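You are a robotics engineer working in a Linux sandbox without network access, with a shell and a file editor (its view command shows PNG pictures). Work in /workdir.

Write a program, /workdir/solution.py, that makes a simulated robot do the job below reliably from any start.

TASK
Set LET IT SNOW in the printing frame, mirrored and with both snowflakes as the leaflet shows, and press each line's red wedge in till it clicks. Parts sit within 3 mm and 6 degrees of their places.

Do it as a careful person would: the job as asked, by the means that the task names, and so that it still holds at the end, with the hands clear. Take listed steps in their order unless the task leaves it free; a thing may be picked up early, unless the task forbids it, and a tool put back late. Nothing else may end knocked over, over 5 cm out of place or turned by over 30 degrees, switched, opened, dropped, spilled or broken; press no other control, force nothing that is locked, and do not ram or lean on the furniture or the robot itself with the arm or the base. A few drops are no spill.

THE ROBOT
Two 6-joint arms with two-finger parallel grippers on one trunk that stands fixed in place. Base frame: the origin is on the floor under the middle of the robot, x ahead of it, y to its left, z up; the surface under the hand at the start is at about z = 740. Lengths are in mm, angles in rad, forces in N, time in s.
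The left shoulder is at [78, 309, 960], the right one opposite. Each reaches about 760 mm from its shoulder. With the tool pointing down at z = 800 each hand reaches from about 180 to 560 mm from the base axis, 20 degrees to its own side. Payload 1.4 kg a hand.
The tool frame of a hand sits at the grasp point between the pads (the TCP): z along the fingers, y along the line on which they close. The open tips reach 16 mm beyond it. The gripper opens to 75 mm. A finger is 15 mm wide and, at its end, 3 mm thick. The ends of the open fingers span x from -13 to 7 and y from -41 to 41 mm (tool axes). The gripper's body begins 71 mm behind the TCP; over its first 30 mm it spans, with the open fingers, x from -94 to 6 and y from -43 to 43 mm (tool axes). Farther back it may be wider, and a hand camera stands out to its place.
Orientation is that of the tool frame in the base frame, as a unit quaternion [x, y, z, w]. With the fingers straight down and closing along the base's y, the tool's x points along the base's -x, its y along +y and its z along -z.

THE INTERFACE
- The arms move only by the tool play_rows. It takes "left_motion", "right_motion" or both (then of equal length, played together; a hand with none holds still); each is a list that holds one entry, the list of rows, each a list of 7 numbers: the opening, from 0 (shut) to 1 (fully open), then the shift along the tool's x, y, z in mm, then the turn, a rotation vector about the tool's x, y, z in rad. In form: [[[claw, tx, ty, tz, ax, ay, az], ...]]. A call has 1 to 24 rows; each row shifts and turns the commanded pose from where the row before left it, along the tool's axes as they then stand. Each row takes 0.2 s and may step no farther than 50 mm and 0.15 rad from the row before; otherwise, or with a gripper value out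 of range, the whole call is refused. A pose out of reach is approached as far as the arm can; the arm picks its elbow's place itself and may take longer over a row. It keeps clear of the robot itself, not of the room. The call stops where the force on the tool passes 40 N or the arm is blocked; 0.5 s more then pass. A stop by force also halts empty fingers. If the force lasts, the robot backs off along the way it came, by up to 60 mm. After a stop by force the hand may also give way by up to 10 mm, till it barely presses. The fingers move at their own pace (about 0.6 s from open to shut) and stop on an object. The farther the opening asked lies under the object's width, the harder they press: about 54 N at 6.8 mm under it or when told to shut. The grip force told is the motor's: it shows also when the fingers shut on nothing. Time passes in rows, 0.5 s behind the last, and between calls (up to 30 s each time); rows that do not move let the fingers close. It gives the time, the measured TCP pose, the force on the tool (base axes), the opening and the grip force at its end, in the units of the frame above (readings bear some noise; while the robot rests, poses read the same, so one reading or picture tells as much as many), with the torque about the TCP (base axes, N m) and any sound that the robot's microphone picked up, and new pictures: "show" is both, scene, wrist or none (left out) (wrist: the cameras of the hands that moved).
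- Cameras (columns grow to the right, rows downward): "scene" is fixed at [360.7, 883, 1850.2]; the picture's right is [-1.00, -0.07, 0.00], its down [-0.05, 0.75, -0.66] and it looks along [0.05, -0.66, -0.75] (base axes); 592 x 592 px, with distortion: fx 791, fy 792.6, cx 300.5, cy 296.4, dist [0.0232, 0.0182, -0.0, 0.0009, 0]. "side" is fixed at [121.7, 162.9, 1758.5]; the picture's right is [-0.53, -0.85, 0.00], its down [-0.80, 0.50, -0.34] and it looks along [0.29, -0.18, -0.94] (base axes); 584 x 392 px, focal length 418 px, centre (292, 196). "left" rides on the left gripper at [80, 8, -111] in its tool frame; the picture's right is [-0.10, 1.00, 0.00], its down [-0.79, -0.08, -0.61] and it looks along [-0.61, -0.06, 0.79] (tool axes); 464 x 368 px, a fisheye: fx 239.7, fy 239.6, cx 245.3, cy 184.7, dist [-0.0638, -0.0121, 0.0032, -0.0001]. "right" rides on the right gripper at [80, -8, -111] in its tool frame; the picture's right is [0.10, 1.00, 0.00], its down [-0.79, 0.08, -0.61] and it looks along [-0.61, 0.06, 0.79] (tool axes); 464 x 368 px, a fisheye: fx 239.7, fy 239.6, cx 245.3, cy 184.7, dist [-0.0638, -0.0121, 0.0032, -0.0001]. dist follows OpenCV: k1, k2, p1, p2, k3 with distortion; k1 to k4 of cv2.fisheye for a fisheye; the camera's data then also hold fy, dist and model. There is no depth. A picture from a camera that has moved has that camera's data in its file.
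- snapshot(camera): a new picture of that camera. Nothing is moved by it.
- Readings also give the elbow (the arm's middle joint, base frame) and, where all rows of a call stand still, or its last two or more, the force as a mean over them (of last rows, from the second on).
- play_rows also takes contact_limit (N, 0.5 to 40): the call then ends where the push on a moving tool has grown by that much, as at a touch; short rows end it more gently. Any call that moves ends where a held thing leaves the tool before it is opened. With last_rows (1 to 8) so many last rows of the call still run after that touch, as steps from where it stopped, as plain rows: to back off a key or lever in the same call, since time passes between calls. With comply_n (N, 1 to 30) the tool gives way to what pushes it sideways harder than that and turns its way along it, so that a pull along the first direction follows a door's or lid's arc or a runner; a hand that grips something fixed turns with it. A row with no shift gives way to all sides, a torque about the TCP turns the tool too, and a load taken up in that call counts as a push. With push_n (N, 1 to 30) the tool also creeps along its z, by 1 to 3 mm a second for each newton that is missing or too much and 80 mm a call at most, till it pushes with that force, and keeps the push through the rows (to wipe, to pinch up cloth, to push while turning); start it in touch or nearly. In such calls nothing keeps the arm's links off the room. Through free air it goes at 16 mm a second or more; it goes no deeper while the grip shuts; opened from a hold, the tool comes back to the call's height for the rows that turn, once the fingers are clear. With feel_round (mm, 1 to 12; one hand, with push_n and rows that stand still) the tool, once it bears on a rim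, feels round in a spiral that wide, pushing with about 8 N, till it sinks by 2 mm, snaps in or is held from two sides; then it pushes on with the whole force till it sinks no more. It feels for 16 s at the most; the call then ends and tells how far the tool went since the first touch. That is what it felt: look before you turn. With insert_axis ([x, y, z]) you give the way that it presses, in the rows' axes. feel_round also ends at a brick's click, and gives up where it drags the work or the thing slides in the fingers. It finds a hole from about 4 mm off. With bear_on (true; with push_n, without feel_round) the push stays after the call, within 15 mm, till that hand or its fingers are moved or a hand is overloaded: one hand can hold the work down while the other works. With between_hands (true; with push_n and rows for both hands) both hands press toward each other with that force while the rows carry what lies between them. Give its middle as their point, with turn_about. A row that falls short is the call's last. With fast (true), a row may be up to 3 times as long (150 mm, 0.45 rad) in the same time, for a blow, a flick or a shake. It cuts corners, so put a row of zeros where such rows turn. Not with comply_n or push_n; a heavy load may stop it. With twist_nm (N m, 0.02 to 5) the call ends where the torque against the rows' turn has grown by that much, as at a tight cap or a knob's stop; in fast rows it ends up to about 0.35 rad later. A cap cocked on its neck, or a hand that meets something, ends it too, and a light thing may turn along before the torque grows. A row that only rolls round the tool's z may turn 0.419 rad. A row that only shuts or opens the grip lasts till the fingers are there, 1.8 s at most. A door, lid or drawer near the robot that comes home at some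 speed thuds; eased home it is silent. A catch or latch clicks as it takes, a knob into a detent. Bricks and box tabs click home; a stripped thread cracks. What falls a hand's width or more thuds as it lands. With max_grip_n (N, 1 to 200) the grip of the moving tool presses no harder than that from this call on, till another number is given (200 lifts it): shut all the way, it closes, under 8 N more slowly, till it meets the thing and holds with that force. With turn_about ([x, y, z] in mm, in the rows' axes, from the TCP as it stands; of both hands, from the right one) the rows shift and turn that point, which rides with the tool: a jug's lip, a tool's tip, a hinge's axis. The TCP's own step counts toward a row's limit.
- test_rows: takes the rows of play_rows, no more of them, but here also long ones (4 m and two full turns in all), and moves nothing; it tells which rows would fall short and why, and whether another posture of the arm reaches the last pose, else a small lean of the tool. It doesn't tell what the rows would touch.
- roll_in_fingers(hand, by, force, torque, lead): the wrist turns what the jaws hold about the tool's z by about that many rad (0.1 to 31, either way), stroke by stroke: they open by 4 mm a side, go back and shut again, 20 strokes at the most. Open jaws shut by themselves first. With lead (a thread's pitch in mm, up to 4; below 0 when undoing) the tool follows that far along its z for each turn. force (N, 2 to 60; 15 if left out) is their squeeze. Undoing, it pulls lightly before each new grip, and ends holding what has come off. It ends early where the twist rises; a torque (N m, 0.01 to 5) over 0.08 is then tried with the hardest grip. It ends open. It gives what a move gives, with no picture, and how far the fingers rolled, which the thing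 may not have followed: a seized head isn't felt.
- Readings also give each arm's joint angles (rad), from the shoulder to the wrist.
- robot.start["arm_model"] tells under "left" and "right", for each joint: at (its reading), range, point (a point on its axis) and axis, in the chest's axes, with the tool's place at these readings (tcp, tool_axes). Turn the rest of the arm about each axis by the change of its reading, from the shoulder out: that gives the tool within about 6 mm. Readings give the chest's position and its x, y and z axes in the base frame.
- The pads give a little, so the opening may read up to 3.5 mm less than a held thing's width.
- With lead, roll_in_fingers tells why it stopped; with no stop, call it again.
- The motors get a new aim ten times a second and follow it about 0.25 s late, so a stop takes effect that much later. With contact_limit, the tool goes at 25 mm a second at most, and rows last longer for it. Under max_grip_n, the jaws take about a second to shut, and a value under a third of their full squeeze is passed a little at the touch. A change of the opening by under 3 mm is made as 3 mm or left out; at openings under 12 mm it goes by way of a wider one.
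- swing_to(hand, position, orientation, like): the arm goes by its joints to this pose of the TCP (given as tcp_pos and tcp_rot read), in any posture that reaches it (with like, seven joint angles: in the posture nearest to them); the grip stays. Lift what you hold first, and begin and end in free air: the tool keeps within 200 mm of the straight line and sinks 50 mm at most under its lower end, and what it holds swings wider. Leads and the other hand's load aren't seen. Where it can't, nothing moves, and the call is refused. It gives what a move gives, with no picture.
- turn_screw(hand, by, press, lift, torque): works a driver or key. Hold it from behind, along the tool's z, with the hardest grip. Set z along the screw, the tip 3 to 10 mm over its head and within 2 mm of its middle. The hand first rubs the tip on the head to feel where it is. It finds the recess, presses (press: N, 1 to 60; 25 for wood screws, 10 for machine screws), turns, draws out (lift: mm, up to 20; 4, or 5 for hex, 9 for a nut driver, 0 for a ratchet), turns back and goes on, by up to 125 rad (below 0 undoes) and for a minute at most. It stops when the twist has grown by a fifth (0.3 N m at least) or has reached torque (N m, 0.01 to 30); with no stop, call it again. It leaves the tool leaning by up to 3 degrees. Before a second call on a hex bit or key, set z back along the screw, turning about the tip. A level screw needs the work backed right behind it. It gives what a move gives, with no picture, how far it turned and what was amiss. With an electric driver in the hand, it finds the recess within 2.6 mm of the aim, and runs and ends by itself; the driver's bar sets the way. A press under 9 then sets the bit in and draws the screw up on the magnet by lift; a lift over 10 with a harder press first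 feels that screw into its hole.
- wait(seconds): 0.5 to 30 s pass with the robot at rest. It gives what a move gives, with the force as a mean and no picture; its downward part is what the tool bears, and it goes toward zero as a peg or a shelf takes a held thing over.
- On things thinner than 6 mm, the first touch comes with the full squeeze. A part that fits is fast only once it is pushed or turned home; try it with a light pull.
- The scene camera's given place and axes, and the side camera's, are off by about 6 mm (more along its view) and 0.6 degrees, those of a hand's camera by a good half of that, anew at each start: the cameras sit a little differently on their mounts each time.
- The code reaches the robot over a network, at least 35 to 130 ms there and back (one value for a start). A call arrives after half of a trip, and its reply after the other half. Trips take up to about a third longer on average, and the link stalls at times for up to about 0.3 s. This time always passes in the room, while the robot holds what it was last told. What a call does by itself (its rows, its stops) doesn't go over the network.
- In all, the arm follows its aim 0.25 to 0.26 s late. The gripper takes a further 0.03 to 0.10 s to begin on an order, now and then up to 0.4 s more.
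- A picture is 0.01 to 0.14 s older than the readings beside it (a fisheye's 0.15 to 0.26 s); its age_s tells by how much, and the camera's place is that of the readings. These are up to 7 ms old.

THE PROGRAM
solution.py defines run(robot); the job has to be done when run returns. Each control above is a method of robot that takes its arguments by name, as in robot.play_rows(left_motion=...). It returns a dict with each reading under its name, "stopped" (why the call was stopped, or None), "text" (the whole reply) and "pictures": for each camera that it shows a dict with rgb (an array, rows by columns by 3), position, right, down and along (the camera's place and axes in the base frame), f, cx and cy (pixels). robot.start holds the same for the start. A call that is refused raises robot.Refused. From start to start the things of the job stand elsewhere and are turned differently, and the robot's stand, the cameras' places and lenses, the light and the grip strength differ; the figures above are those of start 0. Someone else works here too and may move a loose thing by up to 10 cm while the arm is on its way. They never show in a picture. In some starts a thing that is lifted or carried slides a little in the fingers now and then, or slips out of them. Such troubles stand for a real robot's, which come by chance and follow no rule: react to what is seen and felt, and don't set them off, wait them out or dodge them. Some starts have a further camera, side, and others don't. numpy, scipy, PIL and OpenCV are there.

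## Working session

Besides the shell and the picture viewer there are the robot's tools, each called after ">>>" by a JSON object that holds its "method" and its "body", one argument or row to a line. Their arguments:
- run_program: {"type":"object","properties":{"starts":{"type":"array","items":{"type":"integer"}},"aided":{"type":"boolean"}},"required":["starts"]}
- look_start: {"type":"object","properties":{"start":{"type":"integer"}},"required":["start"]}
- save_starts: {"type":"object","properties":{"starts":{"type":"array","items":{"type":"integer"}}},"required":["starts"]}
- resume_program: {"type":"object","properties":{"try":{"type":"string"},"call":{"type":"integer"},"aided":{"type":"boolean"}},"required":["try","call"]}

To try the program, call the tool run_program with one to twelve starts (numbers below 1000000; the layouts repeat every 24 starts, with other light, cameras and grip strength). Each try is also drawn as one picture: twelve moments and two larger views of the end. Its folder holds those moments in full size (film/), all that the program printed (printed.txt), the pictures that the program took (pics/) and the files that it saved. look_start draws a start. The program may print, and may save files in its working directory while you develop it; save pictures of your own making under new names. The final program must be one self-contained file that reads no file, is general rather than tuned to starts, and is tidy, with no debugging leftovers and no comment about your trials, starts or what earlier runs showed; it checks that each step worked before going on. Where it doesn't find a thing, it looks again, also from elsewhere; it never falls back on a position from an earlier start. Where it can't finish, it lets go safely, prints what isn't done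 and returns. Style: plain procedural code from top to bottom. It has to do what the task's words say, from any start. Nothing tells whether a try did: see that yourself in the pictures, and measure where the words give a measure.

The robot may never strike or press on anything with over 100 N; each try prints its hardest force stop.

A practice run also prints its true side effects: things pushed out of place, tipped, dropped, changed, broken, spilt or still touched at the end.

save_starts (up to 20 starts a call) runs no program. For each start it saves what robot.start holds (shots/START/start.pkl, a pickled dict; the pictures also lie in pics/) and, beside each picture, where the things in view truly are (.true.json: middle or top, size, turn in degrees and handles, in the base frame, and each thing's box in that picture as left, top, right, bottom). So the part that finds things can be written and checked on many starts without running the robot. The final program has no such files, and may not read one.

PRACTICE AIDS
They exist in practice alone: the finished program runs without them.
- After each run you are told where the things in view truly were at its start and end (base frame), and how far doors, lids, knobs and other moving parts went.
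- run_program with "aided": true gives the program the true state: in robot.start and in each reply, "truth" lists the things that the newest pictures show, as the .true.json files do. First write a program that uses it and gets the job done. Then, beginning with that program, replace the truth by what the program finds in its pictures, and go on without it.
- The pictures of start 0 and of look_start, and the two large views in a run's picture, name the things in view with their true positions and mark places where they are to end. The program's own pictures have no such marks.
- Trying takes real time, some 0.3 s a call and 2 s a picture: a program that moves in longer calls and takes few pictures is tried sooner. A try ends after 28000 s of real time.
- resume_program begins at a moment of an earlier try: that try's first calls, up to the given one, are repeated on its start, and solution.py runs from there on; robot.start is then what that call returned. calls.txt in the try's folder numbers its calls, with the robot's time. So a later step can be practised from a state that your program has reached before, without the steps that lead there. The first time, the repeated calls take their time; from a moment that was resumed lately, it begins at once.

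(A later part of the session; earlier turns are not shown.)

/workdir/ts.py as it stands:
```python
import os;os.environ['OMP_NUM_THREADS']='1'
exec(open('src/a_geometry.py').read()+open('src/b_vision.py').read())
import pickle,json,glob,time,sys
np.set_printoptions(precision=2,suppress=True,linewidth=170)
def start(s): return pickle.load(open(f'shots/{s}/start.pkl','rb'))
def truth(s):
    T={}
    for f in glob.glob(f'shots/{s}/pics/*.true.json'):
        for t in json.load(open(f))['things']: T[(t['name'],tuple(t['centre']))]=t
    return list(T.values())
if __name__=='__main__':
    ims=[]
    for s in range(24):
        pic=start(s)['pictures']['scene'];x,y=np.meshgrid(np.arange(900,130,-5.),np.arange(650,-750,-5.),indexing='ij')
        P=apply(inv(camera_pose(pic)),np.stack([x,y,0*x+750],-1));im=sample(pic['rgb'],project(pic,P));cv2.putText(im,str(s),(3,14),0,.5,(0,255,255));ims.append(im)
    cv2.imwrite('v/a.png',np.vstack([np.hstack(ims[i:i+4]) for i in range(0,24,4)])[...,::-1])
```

```bash
cd /workdir && cat src/c_robot.py
```

```text
# ---------------------------------------------------------------- what is known of the arms and the things

# An arm's true angles are its readings, plus a fixed offset, a part that wanders as it moves, backlash and sag.
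OFFSET, WANDER, BACKLASH, SAG, STAND = slice(0, 6), slice(6, 12), slice(12, 18), slice(18, 24), slice(24, 27)
ARM_MEAN = np.r_[np.zeros(12), np.full(6, 0.002), np.zeros(9)]
ARM_SPREAD = np.r_[0.015, 0.015, 0.015, 0.03, 0.03, 0.04, np.full(6, 0.004), np.full(6, 0.002),
                   0, 0.004, 0.004, 0.01, 0.01, 0, 2, 2, 2]

# How far a command has to lead each joint to move it up or down against its friction, and the joints' stiffness.
LAG = {1: np.array([9, 22, 16, 25, 19, 18]) / 1000, -1: np.array([9, 34, 21, 25, 20, 19]) / 1000}
STIFFNESS = np.array([80, 80, 80, 10, 10, 10]) * 1000

# What a fit gets wrong of the frame's pose and of a tray's, whose rim's edges look much alike.
PLATE_DOUBT = {'frame': (0.15, 0.1, 0.2, 0.1 * DEG, 0.1 * DEG, 0.05 * DEG), 'tray': (3, 3, 4, 1.5 * DEG, 1.5 * DEG, DEG)}

STATE = {}
ARMS = {}
THINGS = {}


def add_unknowns(mean, spread):
    n, m = len(STATE['mean']), len(mean)
    STATE['mean'] = np.r_[STATE['mean'], mean]
    STATE['cov'] = np.pad(STATE['cov'], (0, m)) + np.diag(np.r_[np.zeros(n), np.square(spread)])
    return np.arange(n, n + m)


def read_pose(reply, hand):
    return pose(Rotation.from_quat(reply[hand + '_tcp_rot']).as_matrix(), reply[hand + '_tcp_pos'])


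def read_angles(reply, hand):
    """The motors' angles: the coarse joint readings, refined by the reading of the tool's pose."""
    j, s = np.round(np.array(reply[hand + '_joint angles']) / DEG, 1) * DEG, -SIDE[hand]
    q = np.array([s * j[0], j[1], j[3], j[4], s * (np.pi / 2 - j[5]), -s * j[6]])
    T, trust = forward(hand, q), 1 / np.array([0.15, 0.15, 0.15, 0.001, 0.001, 0.001])
    off = np.kron(np.eye(2), T[:3, :3]) @ between(T, read_pose(reply, hand)) * trust
    J = jacobian(hand, q) * trust[:, None]
    return q + np.linalg.solve(J.T @ J + np.eye(6) / 0.0005 ** 2, J.T @ off)


def levers(hand, q):
    return -jacobian(hand, q, (-44, 0, -130))[2] / 100 - [0, 4, 2.5, 0, 0, 0]


def begin(robot):
    STATE.update(robot=robot, mean=np.zeros(0), cov=np.zeros((0, 0)), clicks=0, working=None, homes=[])
    THINGS.clear()
    for hand in SIDE:
        T = read_pose(robot.start, hand)
        ARMS[hand] = {'index': add_unknowns(ARM_MEAN, ARM_SPREAD), 'aim': T, 'read': inverse(hand, T),
                      'play': np.zeros(6), 'claw': 1.0, 'lost': False, 'held': None, 'shunned': [], 'blur': 0.9,
                      'mount': inv(T) @ camera_pose(robot.start['pictures'][hand]),
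                      'lag': {way: LAG[way].copy() for way in LAG}}
    take_readings(robot.start)


def take_readings(reply):
    for hand, arm in ARMS.items():
        read = read_angles(reply, hand)
        moved = read - arm['read']
        arm.update(read=read, play=np.clip(arm['play'] + moved / 0.006, -1, 1), levers=levers(hand, read),
                   opening=reply[hand + '_width'], force=np.array(reply[hand + '_force']))
        keep = np.exp(-0.01 - 2 * abs(moved) - np.linalg.norm(moved))
        i = arm['index'][WANDER]
        STATE['mean'][i] *= keep
        STATE['cov'][i] *= keep[:, None]
        STATE['cov'][:, i] *= keep
        STATE['cov'][i, i] += ARM_SPREAD[WANDER] ** 2 * (1 - keep ** 2)


def angles(hand, mean=None):
    """The arm's true angles, as far as they are known."""
    arm = ARMS[hand]
    x = (STATE['mean'] if mean is None else mean)[arm['index']]
    return arm['read'] + x[OFFSET] + x[WANDER] - x[BACKLASH] * arm['play'] + x[SAG] * arm['levers']


def tool(hand, mean=None):
    """The tool's true pose, as far as it is known."""
    mean = STATE['mean'] if mean is None else mean
    return shift(*mean[ARMS[hand]['index'][STAND]]) @ forward(hand, angles(hand, mean))


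def angles_for(hand, T):
    return inverse(hand, shift(*-STATE['mean'][ARMS[hand]['index'][STAND]]) @ T)


def readings_for(hand, q, play):
    """What the arm will read at these true angles, with its backlash taken up that way."""
    x = STATE['mean'][ARMS[hand]['index']]
    keep = np.exp(-np.linalg.norm(q - angles(hand)))
    return q - x[OFFSET] - x[WANDER] * keep + x[BACKLASH] * play - x[SAG] * levers(hand, q)


def note(name, kind, T, spread):
    """Enters a thing that rests level at the pose T, forgetting where it was before."""
    if name not in THINGS:
        THINGS[name] = {'index': add_unknowns(np.zeros(3), np.zeros(3))}
    THINGS[name].update(kind=kind, z=T[2, 3], where='loose')
    i = THINGS[name]['index']
    STATE['mean'][i] = T[0, 3], T[1, 3], heading(T)
    STATE['cov'][i] = STATE['cov'][:, i] = 0
    loosen(name, spread)


def loosen(name, spread):
    i = THINGS[name]['index']
    STATE['cov'][i, i] += np.array([spread[0], spread[0], spread[1]]) ** 2


def place_of(name, mean=None):
    thing = THINGS[name]
    if thing['where'] == 'set':
        return place_of('frame', mean) @ thing['seat']
    x, y, turn = (STATE['mean'] if mean is None else mean)[thing['index']]
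    return pose(rz(turn), (x, y, thing['z']))


def part_doubt(T):
    """The covariance of what a fit gets wrong of a part at T in the camera's axes, mostly along the line of sight."""
    sight = T[:3, :3].T @ T[:3, 3] / np.linalg.norm(T[:3, 3])
    doubt = np.diag(np.array([0.2, 0.2, 0.2, 2 * DEG, 2 * DEG, 0.4 * DEG]) ** 2)
    doubt[:3, :3] += np.outer(sight, sight) * (np.linalg.norm(T[:3, 3]) / 100) ** 4
    return doubt


def expect(hand, name):
    """A thing's expected pose in the camera's axes, how that depends on the unknowns, and its covariance."""
    def view(mean):
        return inv(tool(hand, mean) @ ARMS[hand]['mount']) @ place_of(name, mean)

    T, J = view(STATE['mean']), np.zeros((6, len(STATE['mean'])))
    for i in np.r_[ARMS[hand]['index'], THINGS[name]['index']]:
        mean = STATE['mean'].copy()
        mean[i] += 1e-5
        J[:, i] = between(T, view(mean)) / 1e-5
    kind = THINGS[name]['kind']
    doubt = part_doubt(T) if kind in WIDTH else np.diag(np.square(PLATE_DOUBT[kind]))
    return T, J, J @ STATE['cov'] @ J.T + doubt


def learn(expected, J, spread, found, info):
    """Updates the unknowns with a pose that was fitted under the expectation, and that fit's information."""
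    gain = STATE['cov'] @ J.T @ np.linalg.inv(spread)
    STATE['mean'] += gain @ between(expected, found)
    cov = STATE['cov'] - gain @ (spread - np.linalg.inv(info + np.linalg.inv(spread))) @ gain.T
    STATE['cov'] = (cov + cov.T) / 2


def surprise(expected, spread, found):
    step = between(expected, found)
    return step @ np.linalg.solve(spread, step)


# ---------------------------------------------------------------- moving

def ask(control, **arguments):
    """Calls one of the robot's controls, and counts the clicks that it has heard."""
    reply = getattr(STATE['robot'], control)(**arguments)
    STATE['clicks'] += any(sound in reply['text'].partition('heard:')[2] for sound in ('click', 'snap'))
    return reply


def rows_through(arm, commands, longest):
    """The rows that lead through these commanded poses, none more than so many times a row's limit."""
    aim, rows = arm['aim'], []
    for goal in commands:
        step = between(aim, goal)
        size = max(np.linalg.norm(step[:3]) / 49, np.linalg.norm(step[3:]) / 0.148) / longest
        for left in range(int(size) + 1, 0, -1):
            step = between(aim, goal) / left
            aim = aim @ twist(step)
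            rows.append([float(v) for v in (arm['claw'], *step)])
    return rows


def play(hand, commands, **options):
    """Sends the arm through these commanded angles. Raises InterruptedError if the robot stops short of them."""
    arm = ARMS[hand]
    goals = [forward(hand, np.clip(q, LOW_STOP, HIGH_STOP)) for q in commands]
    rows = rows_through(arm, goals, 1)
    for first in range(0, len(rows), 24):
        reply = ask('play_rows', **{hand + '_motion': [rows[first:first + 24]]}, **options)
        take_readings(reply)
        if reply['stopped'] or 'out of reach' in reply['text']:
            arm.update(aim=read_pose(reply, hand), lost=True)
            raise InterruptedError(reply['stopped'] or 'out of reach')
    arm['aim'] = goals[-1]
    if arm['held'] and arm['opening'] < 7:
        raise InterruptedError('the fingers are empty')


def lag(arm, way):
    """How far each command has to lead its joint to move it that way; for no way, the middle of the dead band."""
    up, down = arm['lag'][1], arm['lag'][-1]
    return np.where(way > 0, up, np.where(way < 0, -down, (up - down) / 2))


def follow(hand, path, free=True):
    """Moves through a list of true angles, one to a row, with each command leading its joint by its friction."""
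    arm = ARMS[hand]
    here, slack, commands = angles(hand), arm['play'], []
    steps = np.diff([here] + list(path), axis=0)
    began = arm['read']
    for q, step in zip(path, steps):
        way = np.sign(step) * (abs(step) > 0.0003)
        slack = np.where(way, way, slack)
        goal = readings_for(hand, q, slack)
        commands.append(goal + lag(arm, way))
    play(hand, commands + [commands[-1], goal + lag(arm, 0 * way)])
    for j in np.flatnonzero((way * (arm['read'] - began) > 0.015) & (abs(steps[-1]) < 0.05) & free):
        arm['lag'][way[j]][j] += np.clip(0.4 * way[j] * (goal - arm['read'])[j], -0.003, 0.003)


def line_to(start, goal, pace):
    """Poses along the straight line to goal, pace mm apart."""
    step = between(start, goal)
    n = int(max(np.linalg.norm(step[:3]) / pace, np.linalg.norm(step[3:]) / 0.012 / pace)) + 1
    return [start @ twist(step * (i + 1) / n) for i in range(n)]


def glide(hand, goal, pace=6):
    follow(hand, [angles_for(hand, T) for T in line_to(tool(hand), goal, pace)])


def swing_path(hand, start, goal):
    """Angles that carry the tool over a low arc to goal, with the wrist taking the way round that it can."""
    a, b, way = angles_for(hand, start), angles_for(hand, goal), goal[:3, 3] - start[:3, 3]
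    n = int(max(np.linalg.norm(way) / 35, abs(b - a).sum() / 0.16)) + 2
    path = []
    for share in np.sin(np.arange(1, n + 1) / n * np.pi / 2):
        arc = [0, 0, min(n - 2, 12) * np.sin(share * np.pi)]
        path.append(angles_for(hand, pose(forward(hand, a + (b - a) * share)[:3, :3], start[:3, 3] + way * share + arc)))
    return path


def swing(hand, goal):
    if ARMS[hand]['lost']:
        resync(hand)
    follow(hand, swing_path(hand, tool(hand), goal))
    if ARMS[hand]['lost']:
        resync(hand)
        glide(hand, goal)


def can_go(hand, *goals):
    """Asks the robot whether the arm can swing through these poses without meeting its limits or the robot's body."""
    commands = []
    for start, goal in zip((tool(hand),) + goals, goals):
        path = swing_path(hand, start, goal)
        commands += [forward(hand, readings_for(hand, q, 0)) for q in path[::-(len(path) // 4 + 2)][::-1]]
    inward = (shoulder(hand) - goals[-1][:3, 3]) * [1, 1, 0]
    commands.append(shift(*inward * 15 / np.linalg.norm(inward)) @ commands[-1])
    reply = ask('test_rows', **{hand + '_motion': [rows_through(ARMS[hand], commands, 20)]})
    if any('fall short' in key for key in reply):
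        ARMS[hand]['shunned'].append((goals[-1], np.inf))
        return False
    return True


def strain(hand, T):
    """How hard a tool pose, or each of an array, is for an arm: 0 if it is easy, infinite if it is out of range."""
    q = angles_for(hand, T) - STATE['mean'][ARMS[hand]['index'][OFFSET]]
    room = np.minimum(q - LOW_STOP, HIGH_STOP - q)[..., [0, 1, 3, 4, 5]].min(-1)
    camera = T[..., :3, :] @ np.r_[CAMERA, 1]
    shortfalls = ((1.15 - q[..., 2]) / 0.3, (0.35 - room) / 0.15, (q[..., 2] - 2.5) / 0.2, (200 - camera[..., 0]) / 30,
                  -(T[..., 1, 3] * SIDE[hand] + 100) / 100)
    cost = np.where((q[..., 2] > 0.55) & (room > 0.06), sum(np.maximum(s, 0) ** 2 for s in shortfalls), np.inf)
    for failed, penalty in ARMS[hand]['shunned']:
        cost += np.where(np.linalg.norm((T - failed)[..., :3, :] * [100, 100, 100, 1], axis=(-2, -1)) < 22, penalty, 0)
    return cost


def miss(hand, goal, point):
    """How far a point of the tool and the tool's turn are from the goal, in the goal's own level axes."""
    now, level = tool(hand), level_axes(goal)
    turn = Rotation.from_matrix(goal[:3, :3] @ now[:3, :3].T).as_rotvec()
    return np.r_[level.T @ (apply(goal, point) - apply(now, point)), level.T @ turn]


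def level_axes(T):
    """Axes with z up and y along the line on which the fingers close."""
    return rz(np.arctan2(-T[0, 1], T[1, 1]))


def settle(hand, goal, allowed, point=(0, 0, 16)):
    """Nudges single joints past their friction till the tool is as near the goal as allowed."""
    arm, axes = ARMS[hand], np.kron(np.eye(2), level_axes(goal).T)
    extra = np.zeros(6)
    for _ in range(10):
        off = miss(hand, goal, point) / allowed
        if abs(off).max() < 1 or np.linalg.norm(arm['force']) > 4:
            break
        J = axes @ jacobian(hand, angles(hand), point) / allowed[:, None]
        scatter = ((J * [0.0018, 0.003, 0.003, 0.002, 0.0015, 0.002]) ** 2).sum(0)
        options = []
        for chosen in np.unpackbits(np.arange(1, 64, dtype=np.uint8)[:, None], axis=1)[:, 2:]:
            A = J * chosen
            step = np.linalg.solve(A.T @ A + 300 * np.eye(6), A.T @ off)
            options.append((((off - A @ step) ** 2).sum() + 300 * step @ step + scatter @ chosen, step))
        cost, step = min(options, key=lambda option: option[0])
        if cost > off @ off:
            break
        way, began = np.sign(step) * (abs(step) > 1e-6), arm['read']
        pulse = began + lag(arm, way) + step + way * extra
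        play(hand, [pulse, pulse, began + step + lag(arm, 0 * way)])
        short = way * (step - arm['read'] + began)
        extra += np.where(short > 0.7 * abs(step), 0.003, np.clip(0.5 * short, -0.004, 0.004))
    return abs(miss(hand, goal, point) / allowed).max() < 1


def bearing(hand, T, point, force):
    """The angles to ask for so that the tool, held up at T, presses on a point of it with that force."""
    q = angles_for(hand, T)
    return q + jacobian(hand, q, point)[:3].T @ force / STIFFNESS


def ease(hand):
    """Takes the push off the tool and leaves it where it is."""
    arm = ARMS[hand]
    play(hand, [arm['read'] + lag(arm, np.zeros(6))] * 2)


def set_fingers(hand, opening, **options):
    arm = ARMS[hand]
    arm['claw'] = opening / 75
    play(hand, [inverse(hand, arm['aim'])] * 2, **options)


def resync(hand):
    """After a stop the commanded pose is uncertain; a swing to the present pose, in free air, fixes it again."""
    T = forward(hand, ARMS[hand]['read'])
    try:
        take_readings(ask('swing_to', hand=hand, position=T[:3, 3].tolist(),
                          orientation=Rotation.from_matrix(T[:3, :3]).as_quat().tolist()))
        ARMS[hand].update(aim=T, lost=False)
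    except STATE['robot'].Refused:
        pass


def park(hand):
    swing(hand, pose(rz(0.3 * SIDE[hand]) @ DOWN, (300, 390 * SIDE[hand], 900)))


def take_turn(hand):
    """Parks the other arm, so that this one has the table to itself."""
    if STATE['working'] not in (None, hand):
        park(STATE['working'])
    STATE['working'] = hand


# ---------------------------------------------------------------- looking

def snap(camera):
    return ask('snapshot', camera=camera)['pictures'][camera]


def part_view(hand, name):
    """A part's pose in the camera's axes."""
    arm = ARMS[hand]
    if arm['held'] == name:
        return inv(arm['mount']) @ arm['grip']
    return inv(tool(hand) @ arm['mount']) @ place_of(name)


def shown_height(name):
    return height(THINGS[name]['kind']) - SLOT_DEPTH * (THINGS[name]['where'] == 'set')


def unhidden(hand, pic, name):
    """The pixels in which neither the fingers nor other parts get in the way of this thing."""
    arm = ARMS[hand]
    clear = clear_view(pic, inv(arm['mount']), arm['opening'])
    others = np.ones_like(clear)
    parts = [n for n, t in THINGS.items() if t['kind'] in WIDTH and (t['where'] in ('loose', 'set') or n == arm['held'])]
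    views = {n: part_view(hand, n) for n in parts}
    for n in sorted(parts, key=lambda n: -np.linalg.norm(views[n][:3, 3])):
        corners = apply(views[n], part_corners(THINGS[n]['kind'], shown_height(n)))
        if corners[:, 2].min() > 20:
            hull = cv2.convexHull(np.int32(project(pic, corners) * 8))
            cv2.fillConvexPoly(others, hull, int(n == name), shift=3)
            if n != name:
                cv2.polylines(others, [hull], True, 0, 3, shift=3)
    return clear & others


def see_plate(hand, pic, name, start=None):
    expected, J, spread = expect(hand, name)
    fit = fit_plate(pic, unhidden(hand, pic, name), THINGS[name]['kind'], expected, spread, start)
    trace('plate', name, fit and (round(fit[2], 2), round(surprise(expected, spread, fit[0]), 1), between(expected, fit[0]) * UNITS))
    if fit is None or fit[2] < 0.52 or surprise(expected, spread, fit[0]) > 60:
        return False
    learn(expected, J, spread, *fit[:2])
    return True


def track_part(hand, pic, name, expected, spread):
    """Fits a part where it is expected, and where it looks most alike within the spread. Gives the likelier fit."""
    kind, clear, tall = THINGS[name]['kind'], unhidden(hand, pic, name), shown_height(name)
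    reach = np.clip(3 * np.sqrt(spread[:3, :3].diagonal().max()) * pic['f'] / np.linalg.norm(expected[:3, 3]), 4, 30)
    alike, fits = slide_part(pic, clear, kind, expected, tall, int(reach))[0], []
    far = np.linalg.norm(project(pic, alike[:3, 3]) - project(pic, expected[:3, 3])) > 2.5
    for start in (alike, expected)[:1 + far]:
        fit = fit_part(pic, clear, kind, expected, spread, ARMS[hand]['blur'], start, tall)
        likeness = fit and slide_part(pic, clear, kind, fit[0], tall, 2)[1]
        trace('part', name, fit and (round(likeness, 2), round(fit[2], 2), round(surprise(expected, spread, fit[0]), 1), between(expected, fit[0]) * UNITS))
        if fit and fit[2] < 0.25 and likeness > 0.4 and surprise(expected, spread, fit[0]) < 50:
            fits.append(fit)
    return min(fits, key=lambda fit: fit[2] * (30 + surprise(expected, spread, fit[0])), default=None)


def see_part(hand, pic, name):
    expected, J, spread = expect(hand, name)
    fit = track_part(hand, pic, name, expected, spread)
    if fit:
        learn(expected, J, spread, *fit[:2])
    return bool(fit)


def see_held(hand, pic):
    """Measures how far the part has slid down in the fingers, by its shift across the line of sight."""
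    arm, name = ARMS[hand], ARMS[hand]['held']
    expected = part_view(hand, name)
    axes = np.kron(np.eye(2), arm['grip'][:3, :3].T)
    spread = axes @ np.diag(np.array([2, 0.5, 3, 0.5 * DEG, 3 * DEG, 0.5 * DEG]) ** 2) @ axes.T
    fit = fit_part(pic, unhidden(hand, pic, name), THINGS[name]['kind'], expected, spread, arm['blur'])
    first = fit and round(fit[2], 2)
    if fit is None or fit[2] > 0.17:
        fit = track_part(hand, pic, name, expected, spread)
    if fit and fit[2] < 0.1:
        was, lower = project(pic, apply(expected, [(0, 0, -8), (0, 0, -9)]))
        down = np.linalg.norm(lower - was)
        moved = (project(pic, apply(fit[0], (0, 0, -8))) - was) @ (lower - was) / down
        trace('held', name, first, round(fit[2], 2), round(moved, 1))
        if 1.4 < moved < 9 * down:
            trace('SLID', round(moved / down, 1))
            arm['grip'] = arm['grip'] @ shift(0, 0, -moved / down)
    else:
        trace('held', name, first, 'unseen')
```

```bash
cd /workdir && cat src/e_plan.py; cat ov.py; ls runs/019_start61/ runs/019_start61/pics | head -50
```

```text
# ---------------------------------------------------------------- planning

# A part enters its slot leaning by LEAN, so that one lower edge dips in first and can be swept to the slot's wall.
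LEAN = 8 * DEG
HOVER = 45
REGRASP = 3
FINGER = along_lines([[(7, 0, -30), (7, 0, 16), (-6, 0, 16), (-13, 0, 6), (-43, 0, -30)]], 1)[0]


def grasp(quarters, tilt):
    """The tool's pose in a part's axes, with the fingertips 8.5 mm under its top face."""
    R = rz(quarters * np.pi / 2) @ ry(-tilt) @ DOWN
    return pose(R, (*-(R @ [0, 0, 11])[:2], -8.5 - (FINGER @ R[2]).min()))


GRASPS = np.array([grasp(quarters, tilt * DEG) for quarters in range(4) for tilt in (-12, 0, 10, 19, 27, 34, 40)])
LENGTHWISE = GRASPS[abs(GRASPS[:, 1, 1]) > 0.9]


def tilt_cost(grasps):
    return (grasps[:, 2, 0] / 0.42) ** 2


def opening_for(kind, G):
    return (DEPTH if abs(G[1, 1]) > 0.7 else WIDTH[kind]) + 19


def seat_of(line, place):
    """A part's pose in the frame's axes when its line is packed."""
    signs = LINES[line]
    x = SLOT_END[line] - sum(WIDTH[kind] for kind in signs[:place]) - WIDTH[signs[place]] / 2
    return shift(x, SLOT_Y[line], height(signs[place]) - SLOT_DEPTH)


def set_parts(line):
    return [name for name, thing in THINGS.items() if thing['where'] == 'set' and thing['seat'][1, 3] * SLOT_Y[line] > 0]


def free_end(line):
    """Where along its slot the parts of a line that are set so far end."""
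    return min([THINGS[n]['seat'][0, 3] - WIDTH[THINGS[n]['kind']] / 2 for n in set_parts(line)] + [SLOT_END[line]])


def low_edge(seat, side):
    return shift(seat[0, 3], seat[1, 3] + side * DEPTH / 2, -SLOT_DEPTH)


def slot_pose(seat, side, along, gap, rise, lean):
    """A part's pose with its low edge that far along from its seat, off the wall on that side and over the floor."""
    edge = low_edge(seat, side)
    return shift(along, side * (SLOT_SIDE - DEPTH / 2 - gap), rise) @ edge @ pose(rx(-side * lean)) @ inv(edge) @ seat


def overhang(kind, seat, G):
    """How far the fingers stand out from a part toward the part that is set before it."""
    outline = apply(pose(seat[:3, :3]) @ G, FINGER)
    return outline[outline[:, 2] < 1.5, 0].max(initial=-99) - WIDTH[kind] / 2


def reach_costs(hand, places, grasps):
    T = places[:, None] @ grasps
    return np.maximum(strain(hand, T), strain(hand, raised(T, HOVER)))


def seat_costs(hand, kind, seat, grasps):
    """The ways into a seat, as (pose, side to lean to), and the cost of each with each grasp."""
    frame = place_of('frame')
    seats = [seat] if kind in ONE_WAY_UP else [seat, seat @ pose(rz(np.pi))]
    ways, costs = [(S, side) for S in seats for side in (1, -1)], []
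    for S, side in ways:
        places = frame @ np.array([S, slot_pose(S, side, 0, 4.5, 10, LEAN)])
        over = np.array([max(overhang(kind, S, G), 0) for G in grasps])
        away = side * (apply(inv(frame), shoulder(hand))[1] - S[1, 3]) < 0
        cost = reach_costs(hand, places, grasps).max(0) + tilt_cost(grasps) + 0.15 * over + 0.1 * away
        costs.append(np.where(abs(grasps[:, 1, 1]) > 0.9, cost, np.inf))
    return ways, np.array(costs)


def resting_places(name):
    """Poses on free, flat spots in and between the trays at which a part can be put down, and how tight each is."""
    corners = np.vstack([apply(place_of(n), rectangle(0, *(FRAME if n == 'frame' else TRAY)[:2], 0)) for n in plates()])
    hull = cv2.convexHull(np.float32(corners[:, :2]))
    spots = np.array([(x, y, TABLE) for x in np.arange(*np.sort(corners[:, 0])[[0, -1]], 22)
                      for y in np.arange(*np.sort(corners[:, 1])[[0, -1]], 22)
                      if cv2.pointPolygonTest(hull, (x, y), True) > 24] + [(*place_of(name)[:2, 3], TABLE)])
    room = outside('frame', spots) - 45
    for other in plates() + loose_parts():
        if THINGS[other]['kind'] == 'tray':
            room = np.minimum(room, 2 * (abs(outside(other, spots)) - 24))
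        elif other not in (name, 'frame'):
            room = np.minimum(room, outside(other, spots) - 38)
    kind, places, costs = THINGS[name]['kind'], [], []
    for spot, free in zip(spots[room > 0], room[room > 0]):
        floor = floor_at(spot)
        places += [pose(rz(turn), (*spot[:2], floor + height(kind))) for turn in np.arange(24) * 15 * DEG]
        # The plain space is hard to see on the table's wood.
        costs += [0.05 * max(15 - free, 0) + 2 * (kind == '_' and floor == TABLE)] * 24
    return np.reshape(places, (-1, 4, 4)), np.array(costs)


def detours(name, seat):
    """The resting places of a part, and what it costs to take it from each to its seat."""
    places, tight = resting_places(name)
    costs = [reach_costs(hand, places, GRASPS) + tilt_cost(GRASPS)
             + seat_costs(hand, THINGS[name]['kind'], seat, GRASPS)[1].min(0) for hand in SIDE]
    return places, np.min(costs, (0, 2)) + tight + REGRASP


def crowding(name, G, opening):
    """The cost of what stands near the open fingers at this grasp of a thing."""
    points = np.vstack([FINGER + np.outer(opening / 2 + thick, [0, side, 0])
                        for side in (-1, 1) for thick in (0 * FINGER[:, 2], 6 - FINGER[:, 2] / 5.5)])
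    points = apply(place_of(name) @ G, points)
    room = min((outside(other, points[points[:, 2] < place_of(other)[2, 3] + 2]).min(initial=99)
                for other, thing in THINGS.items() if other != name and thing['where'] in ('loose', 'set')), default=99)
    return (max(7 - room, 0) / 2) ** 2 if room > 1 else np.inf


def best_pick(name, seat):
    """The cheapest way to start a loose part toward its seat: (cost, hand, grasp)."""
    kind, options = THINGS[name]['kind'], []
    places, onward = detours(name, seat)
    crowded = np.array([crowding(name, G, opening_for(kind, G)) for G in GRASPS])
    for hand in SIDE:
        ways, direct = seat_costs(hand, kind, seat, GRASPS)
        detour = (reach_costs(hand, places, GRASPS) + onward[:, None]).min(0, initial=np.inf)
        costs = reach_costs(hand, place_of(name)[None], GRASPS)[0] + tilt_cost(GRASPS) + crowded
        costs += np.minimum(direct.min(0), detour) + 0.3 * (hand != STATE['working'])
        i = costs.argmin()
        G, S = GRASPS[i], ways[direct[:, i].argmin()][0]
        if direct[:, i].min() <= detour[i] and seat[0, 3] + WIDTH[kind] / 2 < SLOT_END[int(seat[1, 3] < 0)] - 1:
            G = shift(-S[0, 0] * np.clip(overhang(kind, S, G) + 2, 0, 3.5), 0, 0) @ G
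        options.append((costs[i] + 3 * THINGS[name]['stray'], hand, raised(G, 1.5 * (kind in '_#'))))
    return min(options, key=lambda option: option[0])


def best_delivery(hand, seat):
    """Where the held part goes next: (cost, pose in the frame, side to lean to) or (cost, resting place, 0)."""
    name, G = ARMS[hand]['held'], inv(ARMS[hand]['grip'])[None]
    ways, direct = seat_costs(hand, THINGS[name]['kind'], seat, G)
    places, onward = detours(name, seat)
    costs = reach_costs(hand, places, G)[:, 0] + np.minimum(onward, 99)
    costs += np.linalg.norm(places[:, :3, 3] - tool(hand)[:3, 3], axis=1) / 2000
    options = [(cost, *way) for cost, way in zip(direct[:, 0], ways)] + [(*rest, 0) for rest in zip(costs, places)]
    return min(options, key=lambda option: option[0])


def seats_to_fill():
    return [(line, place) for line, signs in enumerate(LINES) for place in range(len(set_parts(line)), len(signs))]


def hardship(name, places):
    """How hard the rest of the job is to reach with the frame or a tray at each of these poses."""
    wanted = [LINES[line][place] for line, place in seats_to_fill()]
    if name == 'frame':
        targets, grasps, bearable = [seat_of(*seat) for seat in seats_to_fill()], LENGTHWISE, 1.5
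    else:
        targets = [inv(place_of(name)) @ place_of(part) for part in cargo(name) if THINGS[part]['kind'] in wanted]
        grasps, bearable = GRASPS, 4
        for part in loose_parts():
            if THINGS[part]['kind'] in wanted:
                wanted.remove(THINGS[part]['kind'])
        if wanted:
            targets += [shift(x, y, 15) for x in (-60, 60) for y in (-60, 60)]
    total = np.zeros(len(places))
    for T in targets:
        cost = np.min([reach_costs(hand, places @ T, grasps) + tilt_cost(grasps) for hand in SIDE], (0, 2))
        total += np.clip(cost - bearable, 0, 20) + 0.2 * np.minimum(cost, bearable)
    return total


def slide_paths(name, steps, bare):
    """The poses through which the frame or a tray slides for each step (x, y, turn), and which paths are free."""
    T, half = place_of(name), (FRAME if name == 'frame' else TRAY)[:2]
    paths = np.array([[shift(*step[:2], 0) @ T @ pose(rz(step[2])) for step in np.outer(np.arange(1, 9) / 8, whole)]
                      for whole in steps])
    rim = along_lines([rectangle(0, *half, 0)], 14)[0]
    points = rim @ paths[..., :3, :3].swapaxes(-1, -2) + paths[..., None, :3, 3]
    cells = np.clip(np.int32((points - MAP)[..., :2] / CELL + CELLS / 2), 0, CELLS - 1)
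    free = bare[cells[..., 1], cells[..., 0]] | (outside(name, points) < 15)
    for other in set(plates() + loose_parts()) - {name, *cargo(name)}:
        free &= outside(other, points) > min(12, outside(other, apply(T, rim)).min() - 1)
    return paths, free.all((1, 2))


def pinches(name):
    """The tool's poses, in the axes of the frame or a tray, that straddle one of its walls, and the opening for it."""
    if name == 'frame':
        walls = [shift(x, y, 8.5 - SLOT_DEPTH) for x in (-30, 0, 30) for y in (-46.9, 0, 46.9)]
    else:
        walls = [pose(rz(quarters * np.pi / 2)) @ shift(along, TRAY[1 - quarters % 2] - TRAY_RIM / 2, 8.5 - TRAY_DEPTH)
                 for quarters in range(4) for along in (-60, -30, 0, 30, 60)]
    return np.array([wall @ G for wall in walls for G in LENGTHWISE if abs(G[2, 0]) < 0.6]), 44 if name == 'frame' else 26


def best_slide(name, paths, costs):
    """The cheapest of these paths of the frame or a tray that a hand can lead it along: (hand, pinch, path)."""
    grasps, opening = pinches(name)
    fixed = 2 * tilt_cost(grasps) + [crowding(name, G, opening) for G in grasps]
    options = []
    for i in np.argsort(costs)[:150]:
        for hand in SIDE:
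            cost = reach_costs(hand, np.array([place_of(name), *paths[i, 1::2]]), grasps).max(0) + fixed
            options.append((costs[i] + cost.min(), hand, grasps[cost.argmin()], paths[i]))
    cost, *slide = min(options, key=lambda option: option[0], default=(np.inf,))
    trace('slide cost', name, round(cost, 1))
    return slide if cost < np.inf else None
from ts import *
# ov.py run zoom cols ids : overlays of the last plate fit and the part fits made at these call numbers
run,z,cols=sys.argv[1],float(sys.argv[2]),int(sys.argv[3]);a=sys.argv[4:];box=(20,0,464,260)
if a[0]=='near': box=(150,60,340,220);a=a[1:]
C=pickle.load(open(f'runs/{run}/log.pkl','rb'))[2];ims=[]
for n in map(int,a):
    cs=[c for c in C if c['n']==n];pic=cs[0]['pic'];im=pic['rgb'][box[1]:box[3],box[0]:box[2]].astype(float)
    im=cv2.resize((255*np.clip(im/np.percentile(im,99),0,1)**.75).astype(np.uint8),None,fx=z,fy=z,interpolation=cv2.INTER_CUBIC)
    def dots(T,P,col):
        for p in (project(pic,apply(T,P))-box[:2]+.5)*z-.5: cv2.circle(im,tuple(int(round(v)) for v in p),0,col,-1)
    for c in [c for c in cs if c['what']=='plate'][-1:]:
        if c['fit']: dots(c['fit'][0],plate_edges(c['kind'])[0],(0,255,0))
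    for c in cs:
        if c['what']!='plate':
            P=along_lines([rectangle(0,WIDTH[c['kind']]/2,12,0)],1.5)[0];dots(c['guess'],P,(255,0,255))
            if c['fit']: dots(c['fit'][0],P,(0,255,255))
    cv2.putText(im,str(n),(3,16),0,.55,(255,255,0),1);ims.append(im)
ims+=[ims[0]*0]*(-len(ims)%cols)
cv2.imwrite('v/a.png',np.vstack([np.hstack(ims[i:i+cols]) for i in range(0,len(ims),cols)])[...,::-1])
runs/019_start61/:
calls.txt
film
film.png
log.pkl
pics
printed.txt
solution.py
trace.txt
wall.pkl

runs/019_start61/pics:
000_left.json
000_left.png
000_right.json
000_right.png
000_scene.json
000_scene.png
000_side.json
000_side.png
002_left.json
002_left.png
005_left.json
005_left.png
007_left.json
007_left.png
008_scene.json
008_scene.png
009_side.json
009_side.png
013_right.json
013_right.png
015_right.json
015_right.png
017_right.json
017_right.png
018_scene.json
018_scene.png
019_side.json
019_side.png
023_right.json
023_right.png
026_right.json
026_right.png
030_right.json
030_right.png
034_right.json
034_right.png
038_right.json
038_right.png
```

```bash
cd /workdir && python ov.py 019_start61 2 3 276 278 282 302 316 332
```

```text
(no output)
```

View /workdir/v/a.png

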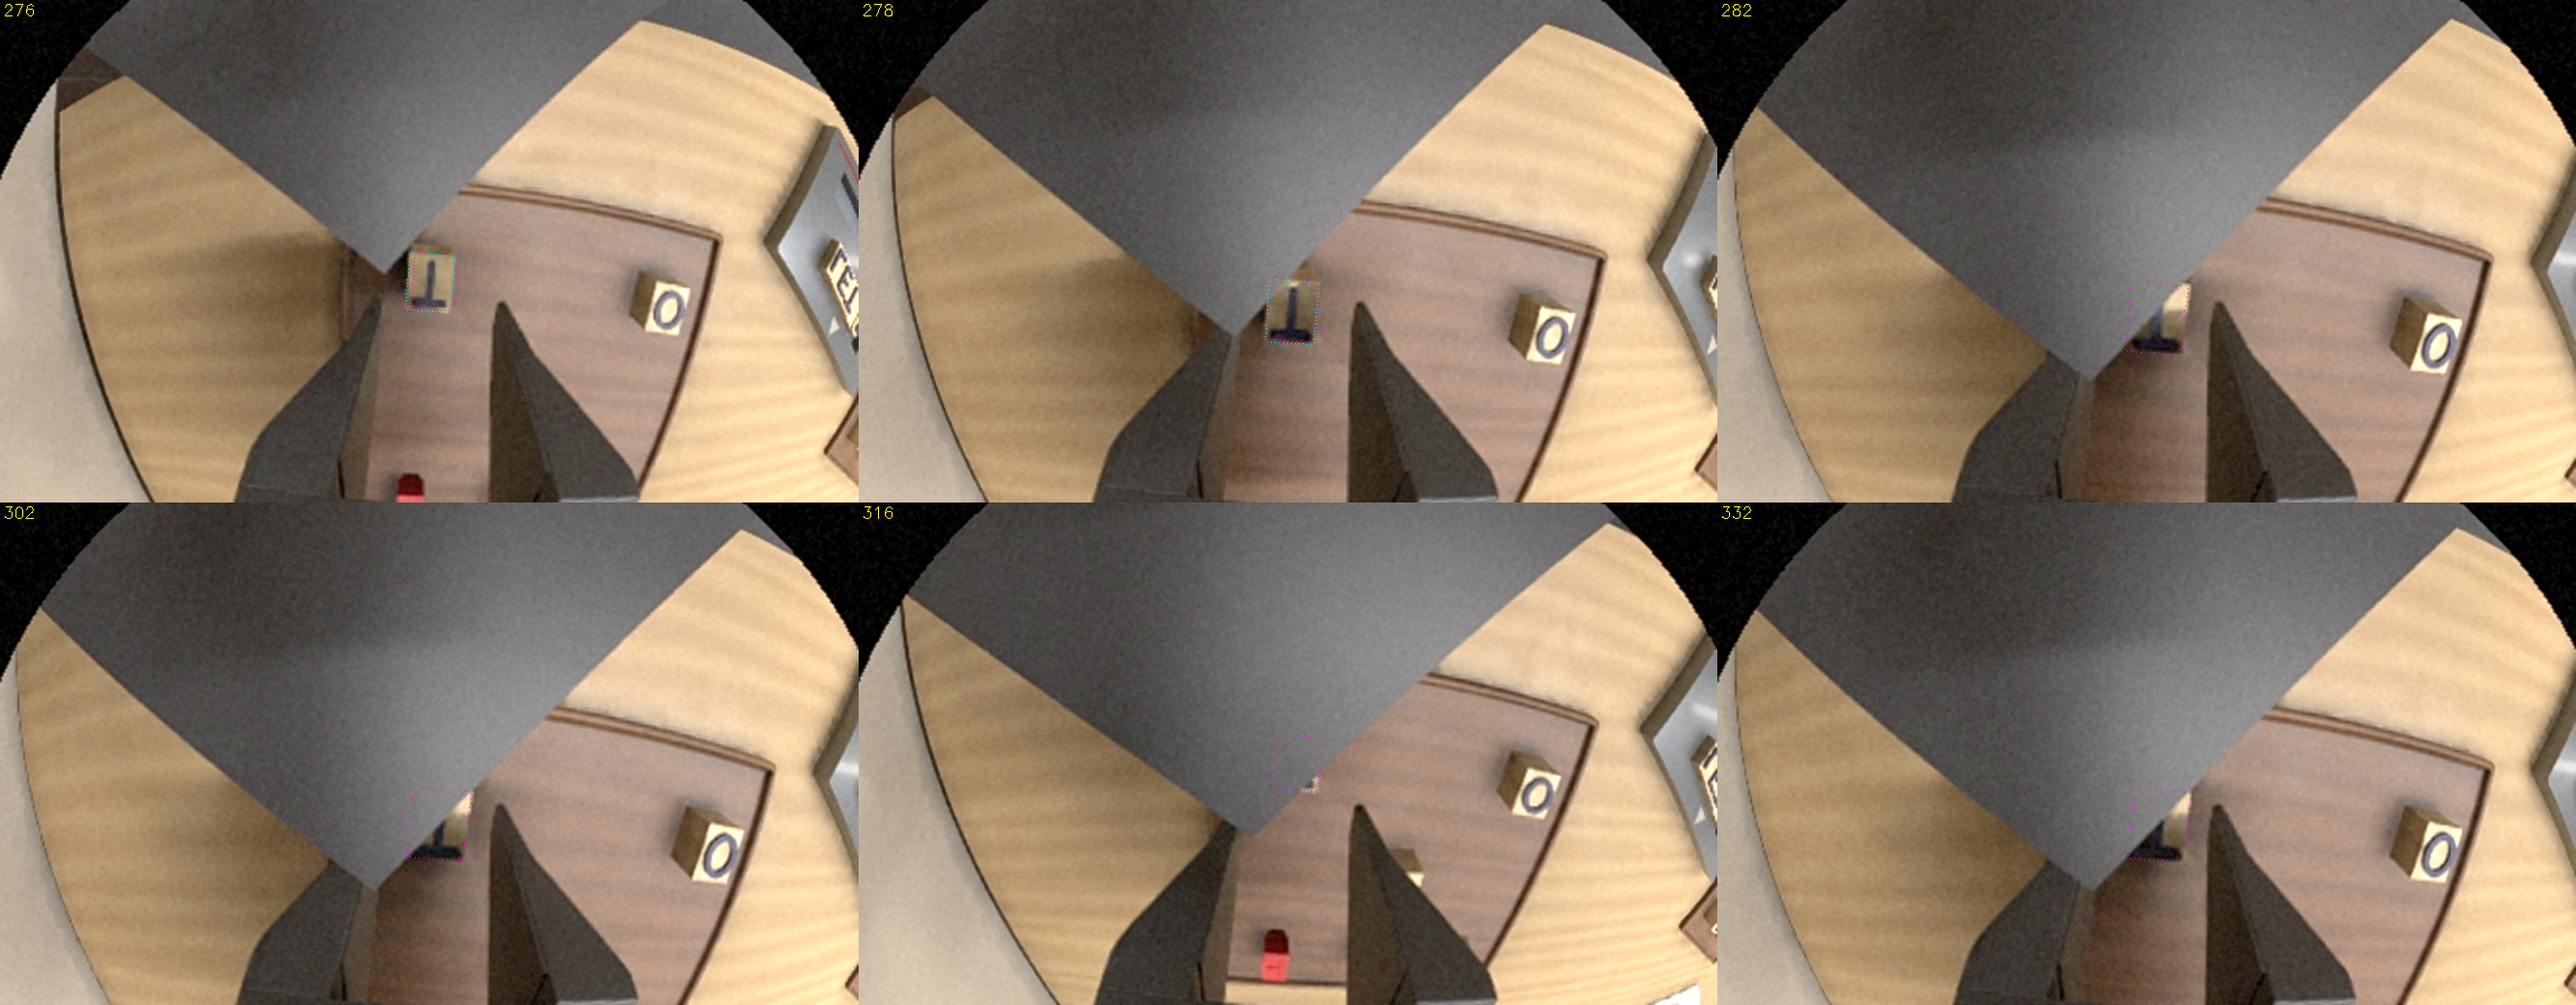

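```bash
cd /workdir && cat body.py | head -40; cat src/a_geometry.py; cat src/dev.py
```

```text
def run(robot):
    log=[];s=robot.start;rng=np.random.default_rng(0)
    cmd={h:tcp(s,h) for h in SIDE}
    def play(h,Ts,claw=1,tag='',goal=None,**kw):
        rows=[]
        for T in Ts: rows.append([claw]+rel(cmd[h],T));cmd[h]=T
        r=robot.play_rows(**{h+'_motion':[rows]},**kw)
        log.append((tag,h,cmd[h],r,goal))
        if r['stopped'] or 'out of reach' in r['text']:
            print(tag,r['stopped'],[l for l in r['text'].split('\n') if 'reach' in l]);cmd[h]=tcp(r,h)
        return r
    def go(h,T,hold=0,**kw):
        a,b=ik(h,cmd[h]),ik(h,T);d=np.array(rel(cmd[h],T))
        n=int(max(1,np.ceil(np.linalg.norm(d[:3])/30),np.ceil(np.abs(b-a).sum()/.14)))
        Ts=[fk(h,a+(b-a)*(i+1)/n) for i in range(n)]+[T]*hold
        while len(Ts)>24: play(h,Ts[:24]);Ts=Ts[24:]
        return play(h,Ts,**kw)
    go('left',down([280,380,930],20),tag='park')
    for h,c in(('right',[449,-223]),('left',[420,280])):
        go(h,down([*c,880],0),tag='view',show='wrist',hold=1)
        for dx,dy,yaw,tilt in[(0,-30,0,10),(0,40,0,10),(60,40,0,15),(60,-30,0,15),(120,-30,0,22),(120,40,0,22),(60,0,0,40),(120,0,0,40),(0,60,80,10),(60,60,80,10),(-60,60,80,10),(-50,-50,-70,10),(0,-50,-70,10),(60,-50,-70,10)]:
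            go(h,down([c[0]+dx,c[1]+dy,812],yaw,tilt),tag='view',show='wrist',hold=1)
        go(h,down([300,c[1],900],0),tag='up')
    go('right',down([330,-100,880],80,75),tag='m')
    go('left',down([330,130,840],0),tag='m',claw=.3)
    go('right',down([330,-20,900],90,75),tag='finger',show='wrist',hold=1)
    go('right',down([330,30,900],90,70),tag='finger',show='wrist',hold=1)
    h='left';T=down([330,200,860],10);r=robot.swing_to(hand=h,position=[330,200,860],orientation=[float(x) for x in Rot.from_matrix(T[:3,:3]).as_quat()]);print(r['text'][:300]);cmd[h]=T
    DB=np.array([9,-30,18,28,20,19])/1000;q=ik(h,T)
    r=play(h,[fk(h,q+DB*(1.5-i/9)*(-1)**i) for i in range(10) for _ in range(2)]+[T],fast=True);print(ik(h,tcp(r,h))-q)
    for tp in([200,300,800],[240,300,780],[240,200,780],[200,130,780]):
        rows=[[1]+rel(cmd[h],down(tp,0))]
        print(tp,robot.test_rows(left_motion=[rows]))
    pickle.dump(log,open('log.pkl','wb'))
"""Sets LET IT SNOW in the printing frame and locks each line with its wedge.

Lengths are in mm and angles in rad; poses are 4 x 4 matrices. The hand cameras find the frame, the trays and the
parts by matching their shapes. A Kalman filter learns from those sightings how far each arm is from its readings.
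"""
import cv2
import numpy as np
from scipy.ndimage import gaussian_filter1d
from scipy.spatial.transform import Rotation

DEG = np.pi / 180

# ---------------------------------------------------------------- the job and its things

# Each line from its first place to its last: '*' is a snowflake, '_' the space and '#' the wedge.
LINES = ('LET_IT#', '*SNOW*#')
WIDTH = {'L': 16, 'E': 17, 'T': 18, 'I': 12, 'S': 18, 'N': 19, 'O': 20, 'W': 26, 'H': 19, 'A': 20,
         '*': 22, '_': 13, '#': 14}
ONE_WAY_UP = 'LETWA'
DEPTH = 24
RELIEF = 2.3
# A wedge's foot is so much narrower on each side, and tapers over that height.
TAPER = (2.6, 6)

# The frame's and the trays' origins are in the middle of their tops. Lines run from the frame's +x to its -x.
TABLE = 740
FRAME = (95, 57.5, 17)
SLOT_Y = (24, -24)
SLOT_END = (55.15, 71.45)
SLOT_SIDE = 12.3
SLOT_DEPTH = 11
TRAY = (95, 105, 9)
TRAY_RIM = 4
TRAY_DEPTH = 5


def height(kind):
    """A part's height without its raised sign. Its origin is in the middle of that top face."""
    return 19.5 if kind in '_#' else 20.5


# ---------------------------------------------------------------- poses

def rx(a):
    c, s = np.cos(a), np.sin(a)
    return np.array([[1, 0, 0], [0, c, -s], [0, s, c]])


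def ry(a):
    c, s = np.cos(a), np.sin(a)
    return np.array([[c, 0, s], [0, 1, 0], [-s, 0, c]])


def rz(a):
    c, s = np.cos(a), np.sin(a)
    return np.array([[c, -s, 0], [s, c, 0], [0, 0, 1]])


def pose(turn, place=(0, 0, 0)):
    T = np.eye(4)
    T[:3, :3], T[:3, 3] = turn, place
    return T


def shift(x, y, z):
    return pose(np.eye(3), (x, y, z))


def raised(T, z):
    return shift(0, 0, z) @ T


def inv(T):
    return pose(T[:3, :3].T, -T[:3, :3].T @ T[:3, 3])


def apply(T, points):
    return np.asarray(points) @ T[:3, :3].T + T[:3, 3]


def twist(step):
    return pose(Rotation.from_rotvec(step[3:]).as_matrix(), step[:3])


def between(A, B):
    """The shift and rotation vector, in A's axes, that lead from A to B."""
    D = inv(A) @ B
    return np.r_[D[:3, 3], Rotation.from_matrix(D[:3, :3]).as_rotvec()]


def heading(T):
    return np.arctan2(T[1, 0], T[0, 0])


def wrap(angle):
    return (angle + np.pi) % (2 * np.pi) - np.pi


# ---------------------------------------------------------------- the arms' kinematics

SIDE = {'left': 1, 'right': -1}
DOWN = np.diag([-1.0, 1, -1])
LOW_STOP = np.array([-2.6, -1.53, 0.3, -1.53, -1.53, -2.06])
HIGH_STOP = np.array([2.6, 2.06, 3.05, 1.53, 1.53, 2.06])
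WRIST_TO_TCP = np.array([44, 0, 166.27])
CAMERA = np.array([80, 0, -111])


def shoulder(hand):
    return np.array([60.0, 300 * SIDE[hand], 960])


def forward(hand, q):
    """The tool's pose at the angles q: base, shoulder, elbow, wrist pitch, wrist side and roll."""
    R = rz(q[0])
    p = shoulder(hand) + R @ [20, 0, 0]
    for angle, link in ((q[1], [0, 0, 264]), (q[2] - np.pi / 2, [245, 0, 60]), (q[3] - np.pi / 2, [0, 0, -74])):
        R = R @ ry(angle)
        p = p + R @ link
    R = R @ rx(q[4]) @ rz(q[5]) @ DOWN
    return pose(R, p + R @ WRIST_TO_TCP)


def inverse(hand, T):
    """The angles for a tool pose, or for an array of them; for one too far, those of the arm stretched toward it."""
    x, y, z = np.moveaxis(T[..., :3, 3] - T[..., :3, :3] @ WRIST_TO_TCP - shoulder(hand), -1, 0)
    base = np.arctan2(y, x)
    M = np.moveaxis(T[..., :3, :3] @ DOWN, (-2, -1), (0, 1))
    ahead, across = np.cos(base) * M[0] + np.sin(base) * M[1], np.cos(base) * M[1] - np.sin(base) * M[0]
    pitch = np.arctan2(ahead[2], M[2, 2])
    r, z = np.hypot(x, y) - 20 + 74 * np.sin(pitch), z + 74 * np.cos(pitch)
    a, b, d = 264, np.hypot(245, 60), np.hypot(r, z)
    upper = np.arctan2(r, z) - np.arccos(np.clip((a * a + d * d - b * b) / (2 * a * d), -1, 1))
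    elbow = np.pi - np.arccos(np.clip((a * a + b * b - d * d) / (2 * a * b), -1, 1)) + np.arctan2(60, 245)
    return np.stack([base, upper, elbow, pitch + np.pi - upper - elbow, -np.arcsin(across[2]),
                     np.arctan2(across[0], across[1])], -1)


def jacobian(hand, q, point=(0, 0, 0)):
    """How each joint shifts a point of the tool and turns the tool, in the base's axes."""
    T = forward(hand, q)
    J = np.zeros((6, 6))
    for i, step in enumerate(np.eye(6) * 1e-5):
        U = forward(hand, q + step)
        turn = U[:3, :3] @ T[:3, :3].T
        J[:, i] = np.r_[apply(U, point) - apply(T, point), turn[2, 1], turn[0, 2], turn[1, 0]] / 1e-5
    return J


import pickle, time
np.set_printoptions(precision=2, suppress=True, linewidth=200)
UNITS = np.array([1, 1, 1, 1 / DEG, 1 / DEG, 1 / DEG])
LOG = []
WALL = []
TEXT = []
def trace(*a):
    TEXT.append(f'[{len(LOG)}] ' + ' '.join(str(x).replace('np.float64', '').replace('array', '') for x in a))
class Spy:
    def __init__(s, robot): s.r = robot; s.start = robot.start; s.Refused = robot.Refused
    def __getattr__(s, n):
        def f(**kw):
            t0 = time.time(); r = getattr(s.r, n)(**kw); LOG.append((n, kw, r)); WALL.append((n, time.time() - t0, r.get('clock'), time.process_time()))
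            odd = [l for l in r['text'].split('\n') if not l.startswith(('left_', 'right_', 'chest', 'clock', 'stops so', 'stopped', 'head pan', 'left joints', 'right joints', 'truth')) and l.strip() and '.png' not in l]
            odd = [l for l in odd if l not in ('taken', 'every row is in reach')]
            if r['stopped'] or odd: trace('REPLY', r['stopped'], str(odd)[:200])
            return r
        return f
_run = run
def run(robot):
    LOG.clear(); TEXT.clear(); CASES.clear()
    try: _run(Spy(robot))
    except Exception:
        import traceback; trace(traceback.format_exc()); print(traceback.format_exc())
    finally:
        open('trace.txt', 'w').write('\n'.join(TEXT)); pickle.dump((robot.start, LOG, CASES), open('log.pkl', 'wb')); pickle.dump(WALL, open('wall.pkl', 'wb')); print('calls', len(LOG), 'cpu', round(time.process_time()), {k: round(sum(w[1] for w in WALL if w[0] == k)) for k in {w[0] for w in WALL}})
CASES = []
_track, _plate = track_part, fit_plate
def track_part(hand, pic, name, expected, spread, *a, **k):
    fit = _track(hand, pic, name, expected, spread, *a, **k)
    CASES.append(dict(what='held' if ARMS[hand]['held'] == name else THINGS[name]['where'], n=len(LOG), pic=pic, clear=np.packbits(unhidden(hand, pic, name)), kind=THINGS[name]['kind'], guess=expected, spread=spread, blur=ARMS[hand]['blur'], tall=shown_height(name), fit=fit, mount=ARMS[hand]['mount']))
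    return fit
def fit_plate(pic, clear, kind, guess, spread, start=None):
    fit = _plate(pic, clear, kind, guess, spread, start)
    CASES.append(dict(what='plate', n=len(LOG), pic=pic, clear=np.packbits(clear), kind=kind, guess=guess, spread=spread, fit=fit))
    return fit
```

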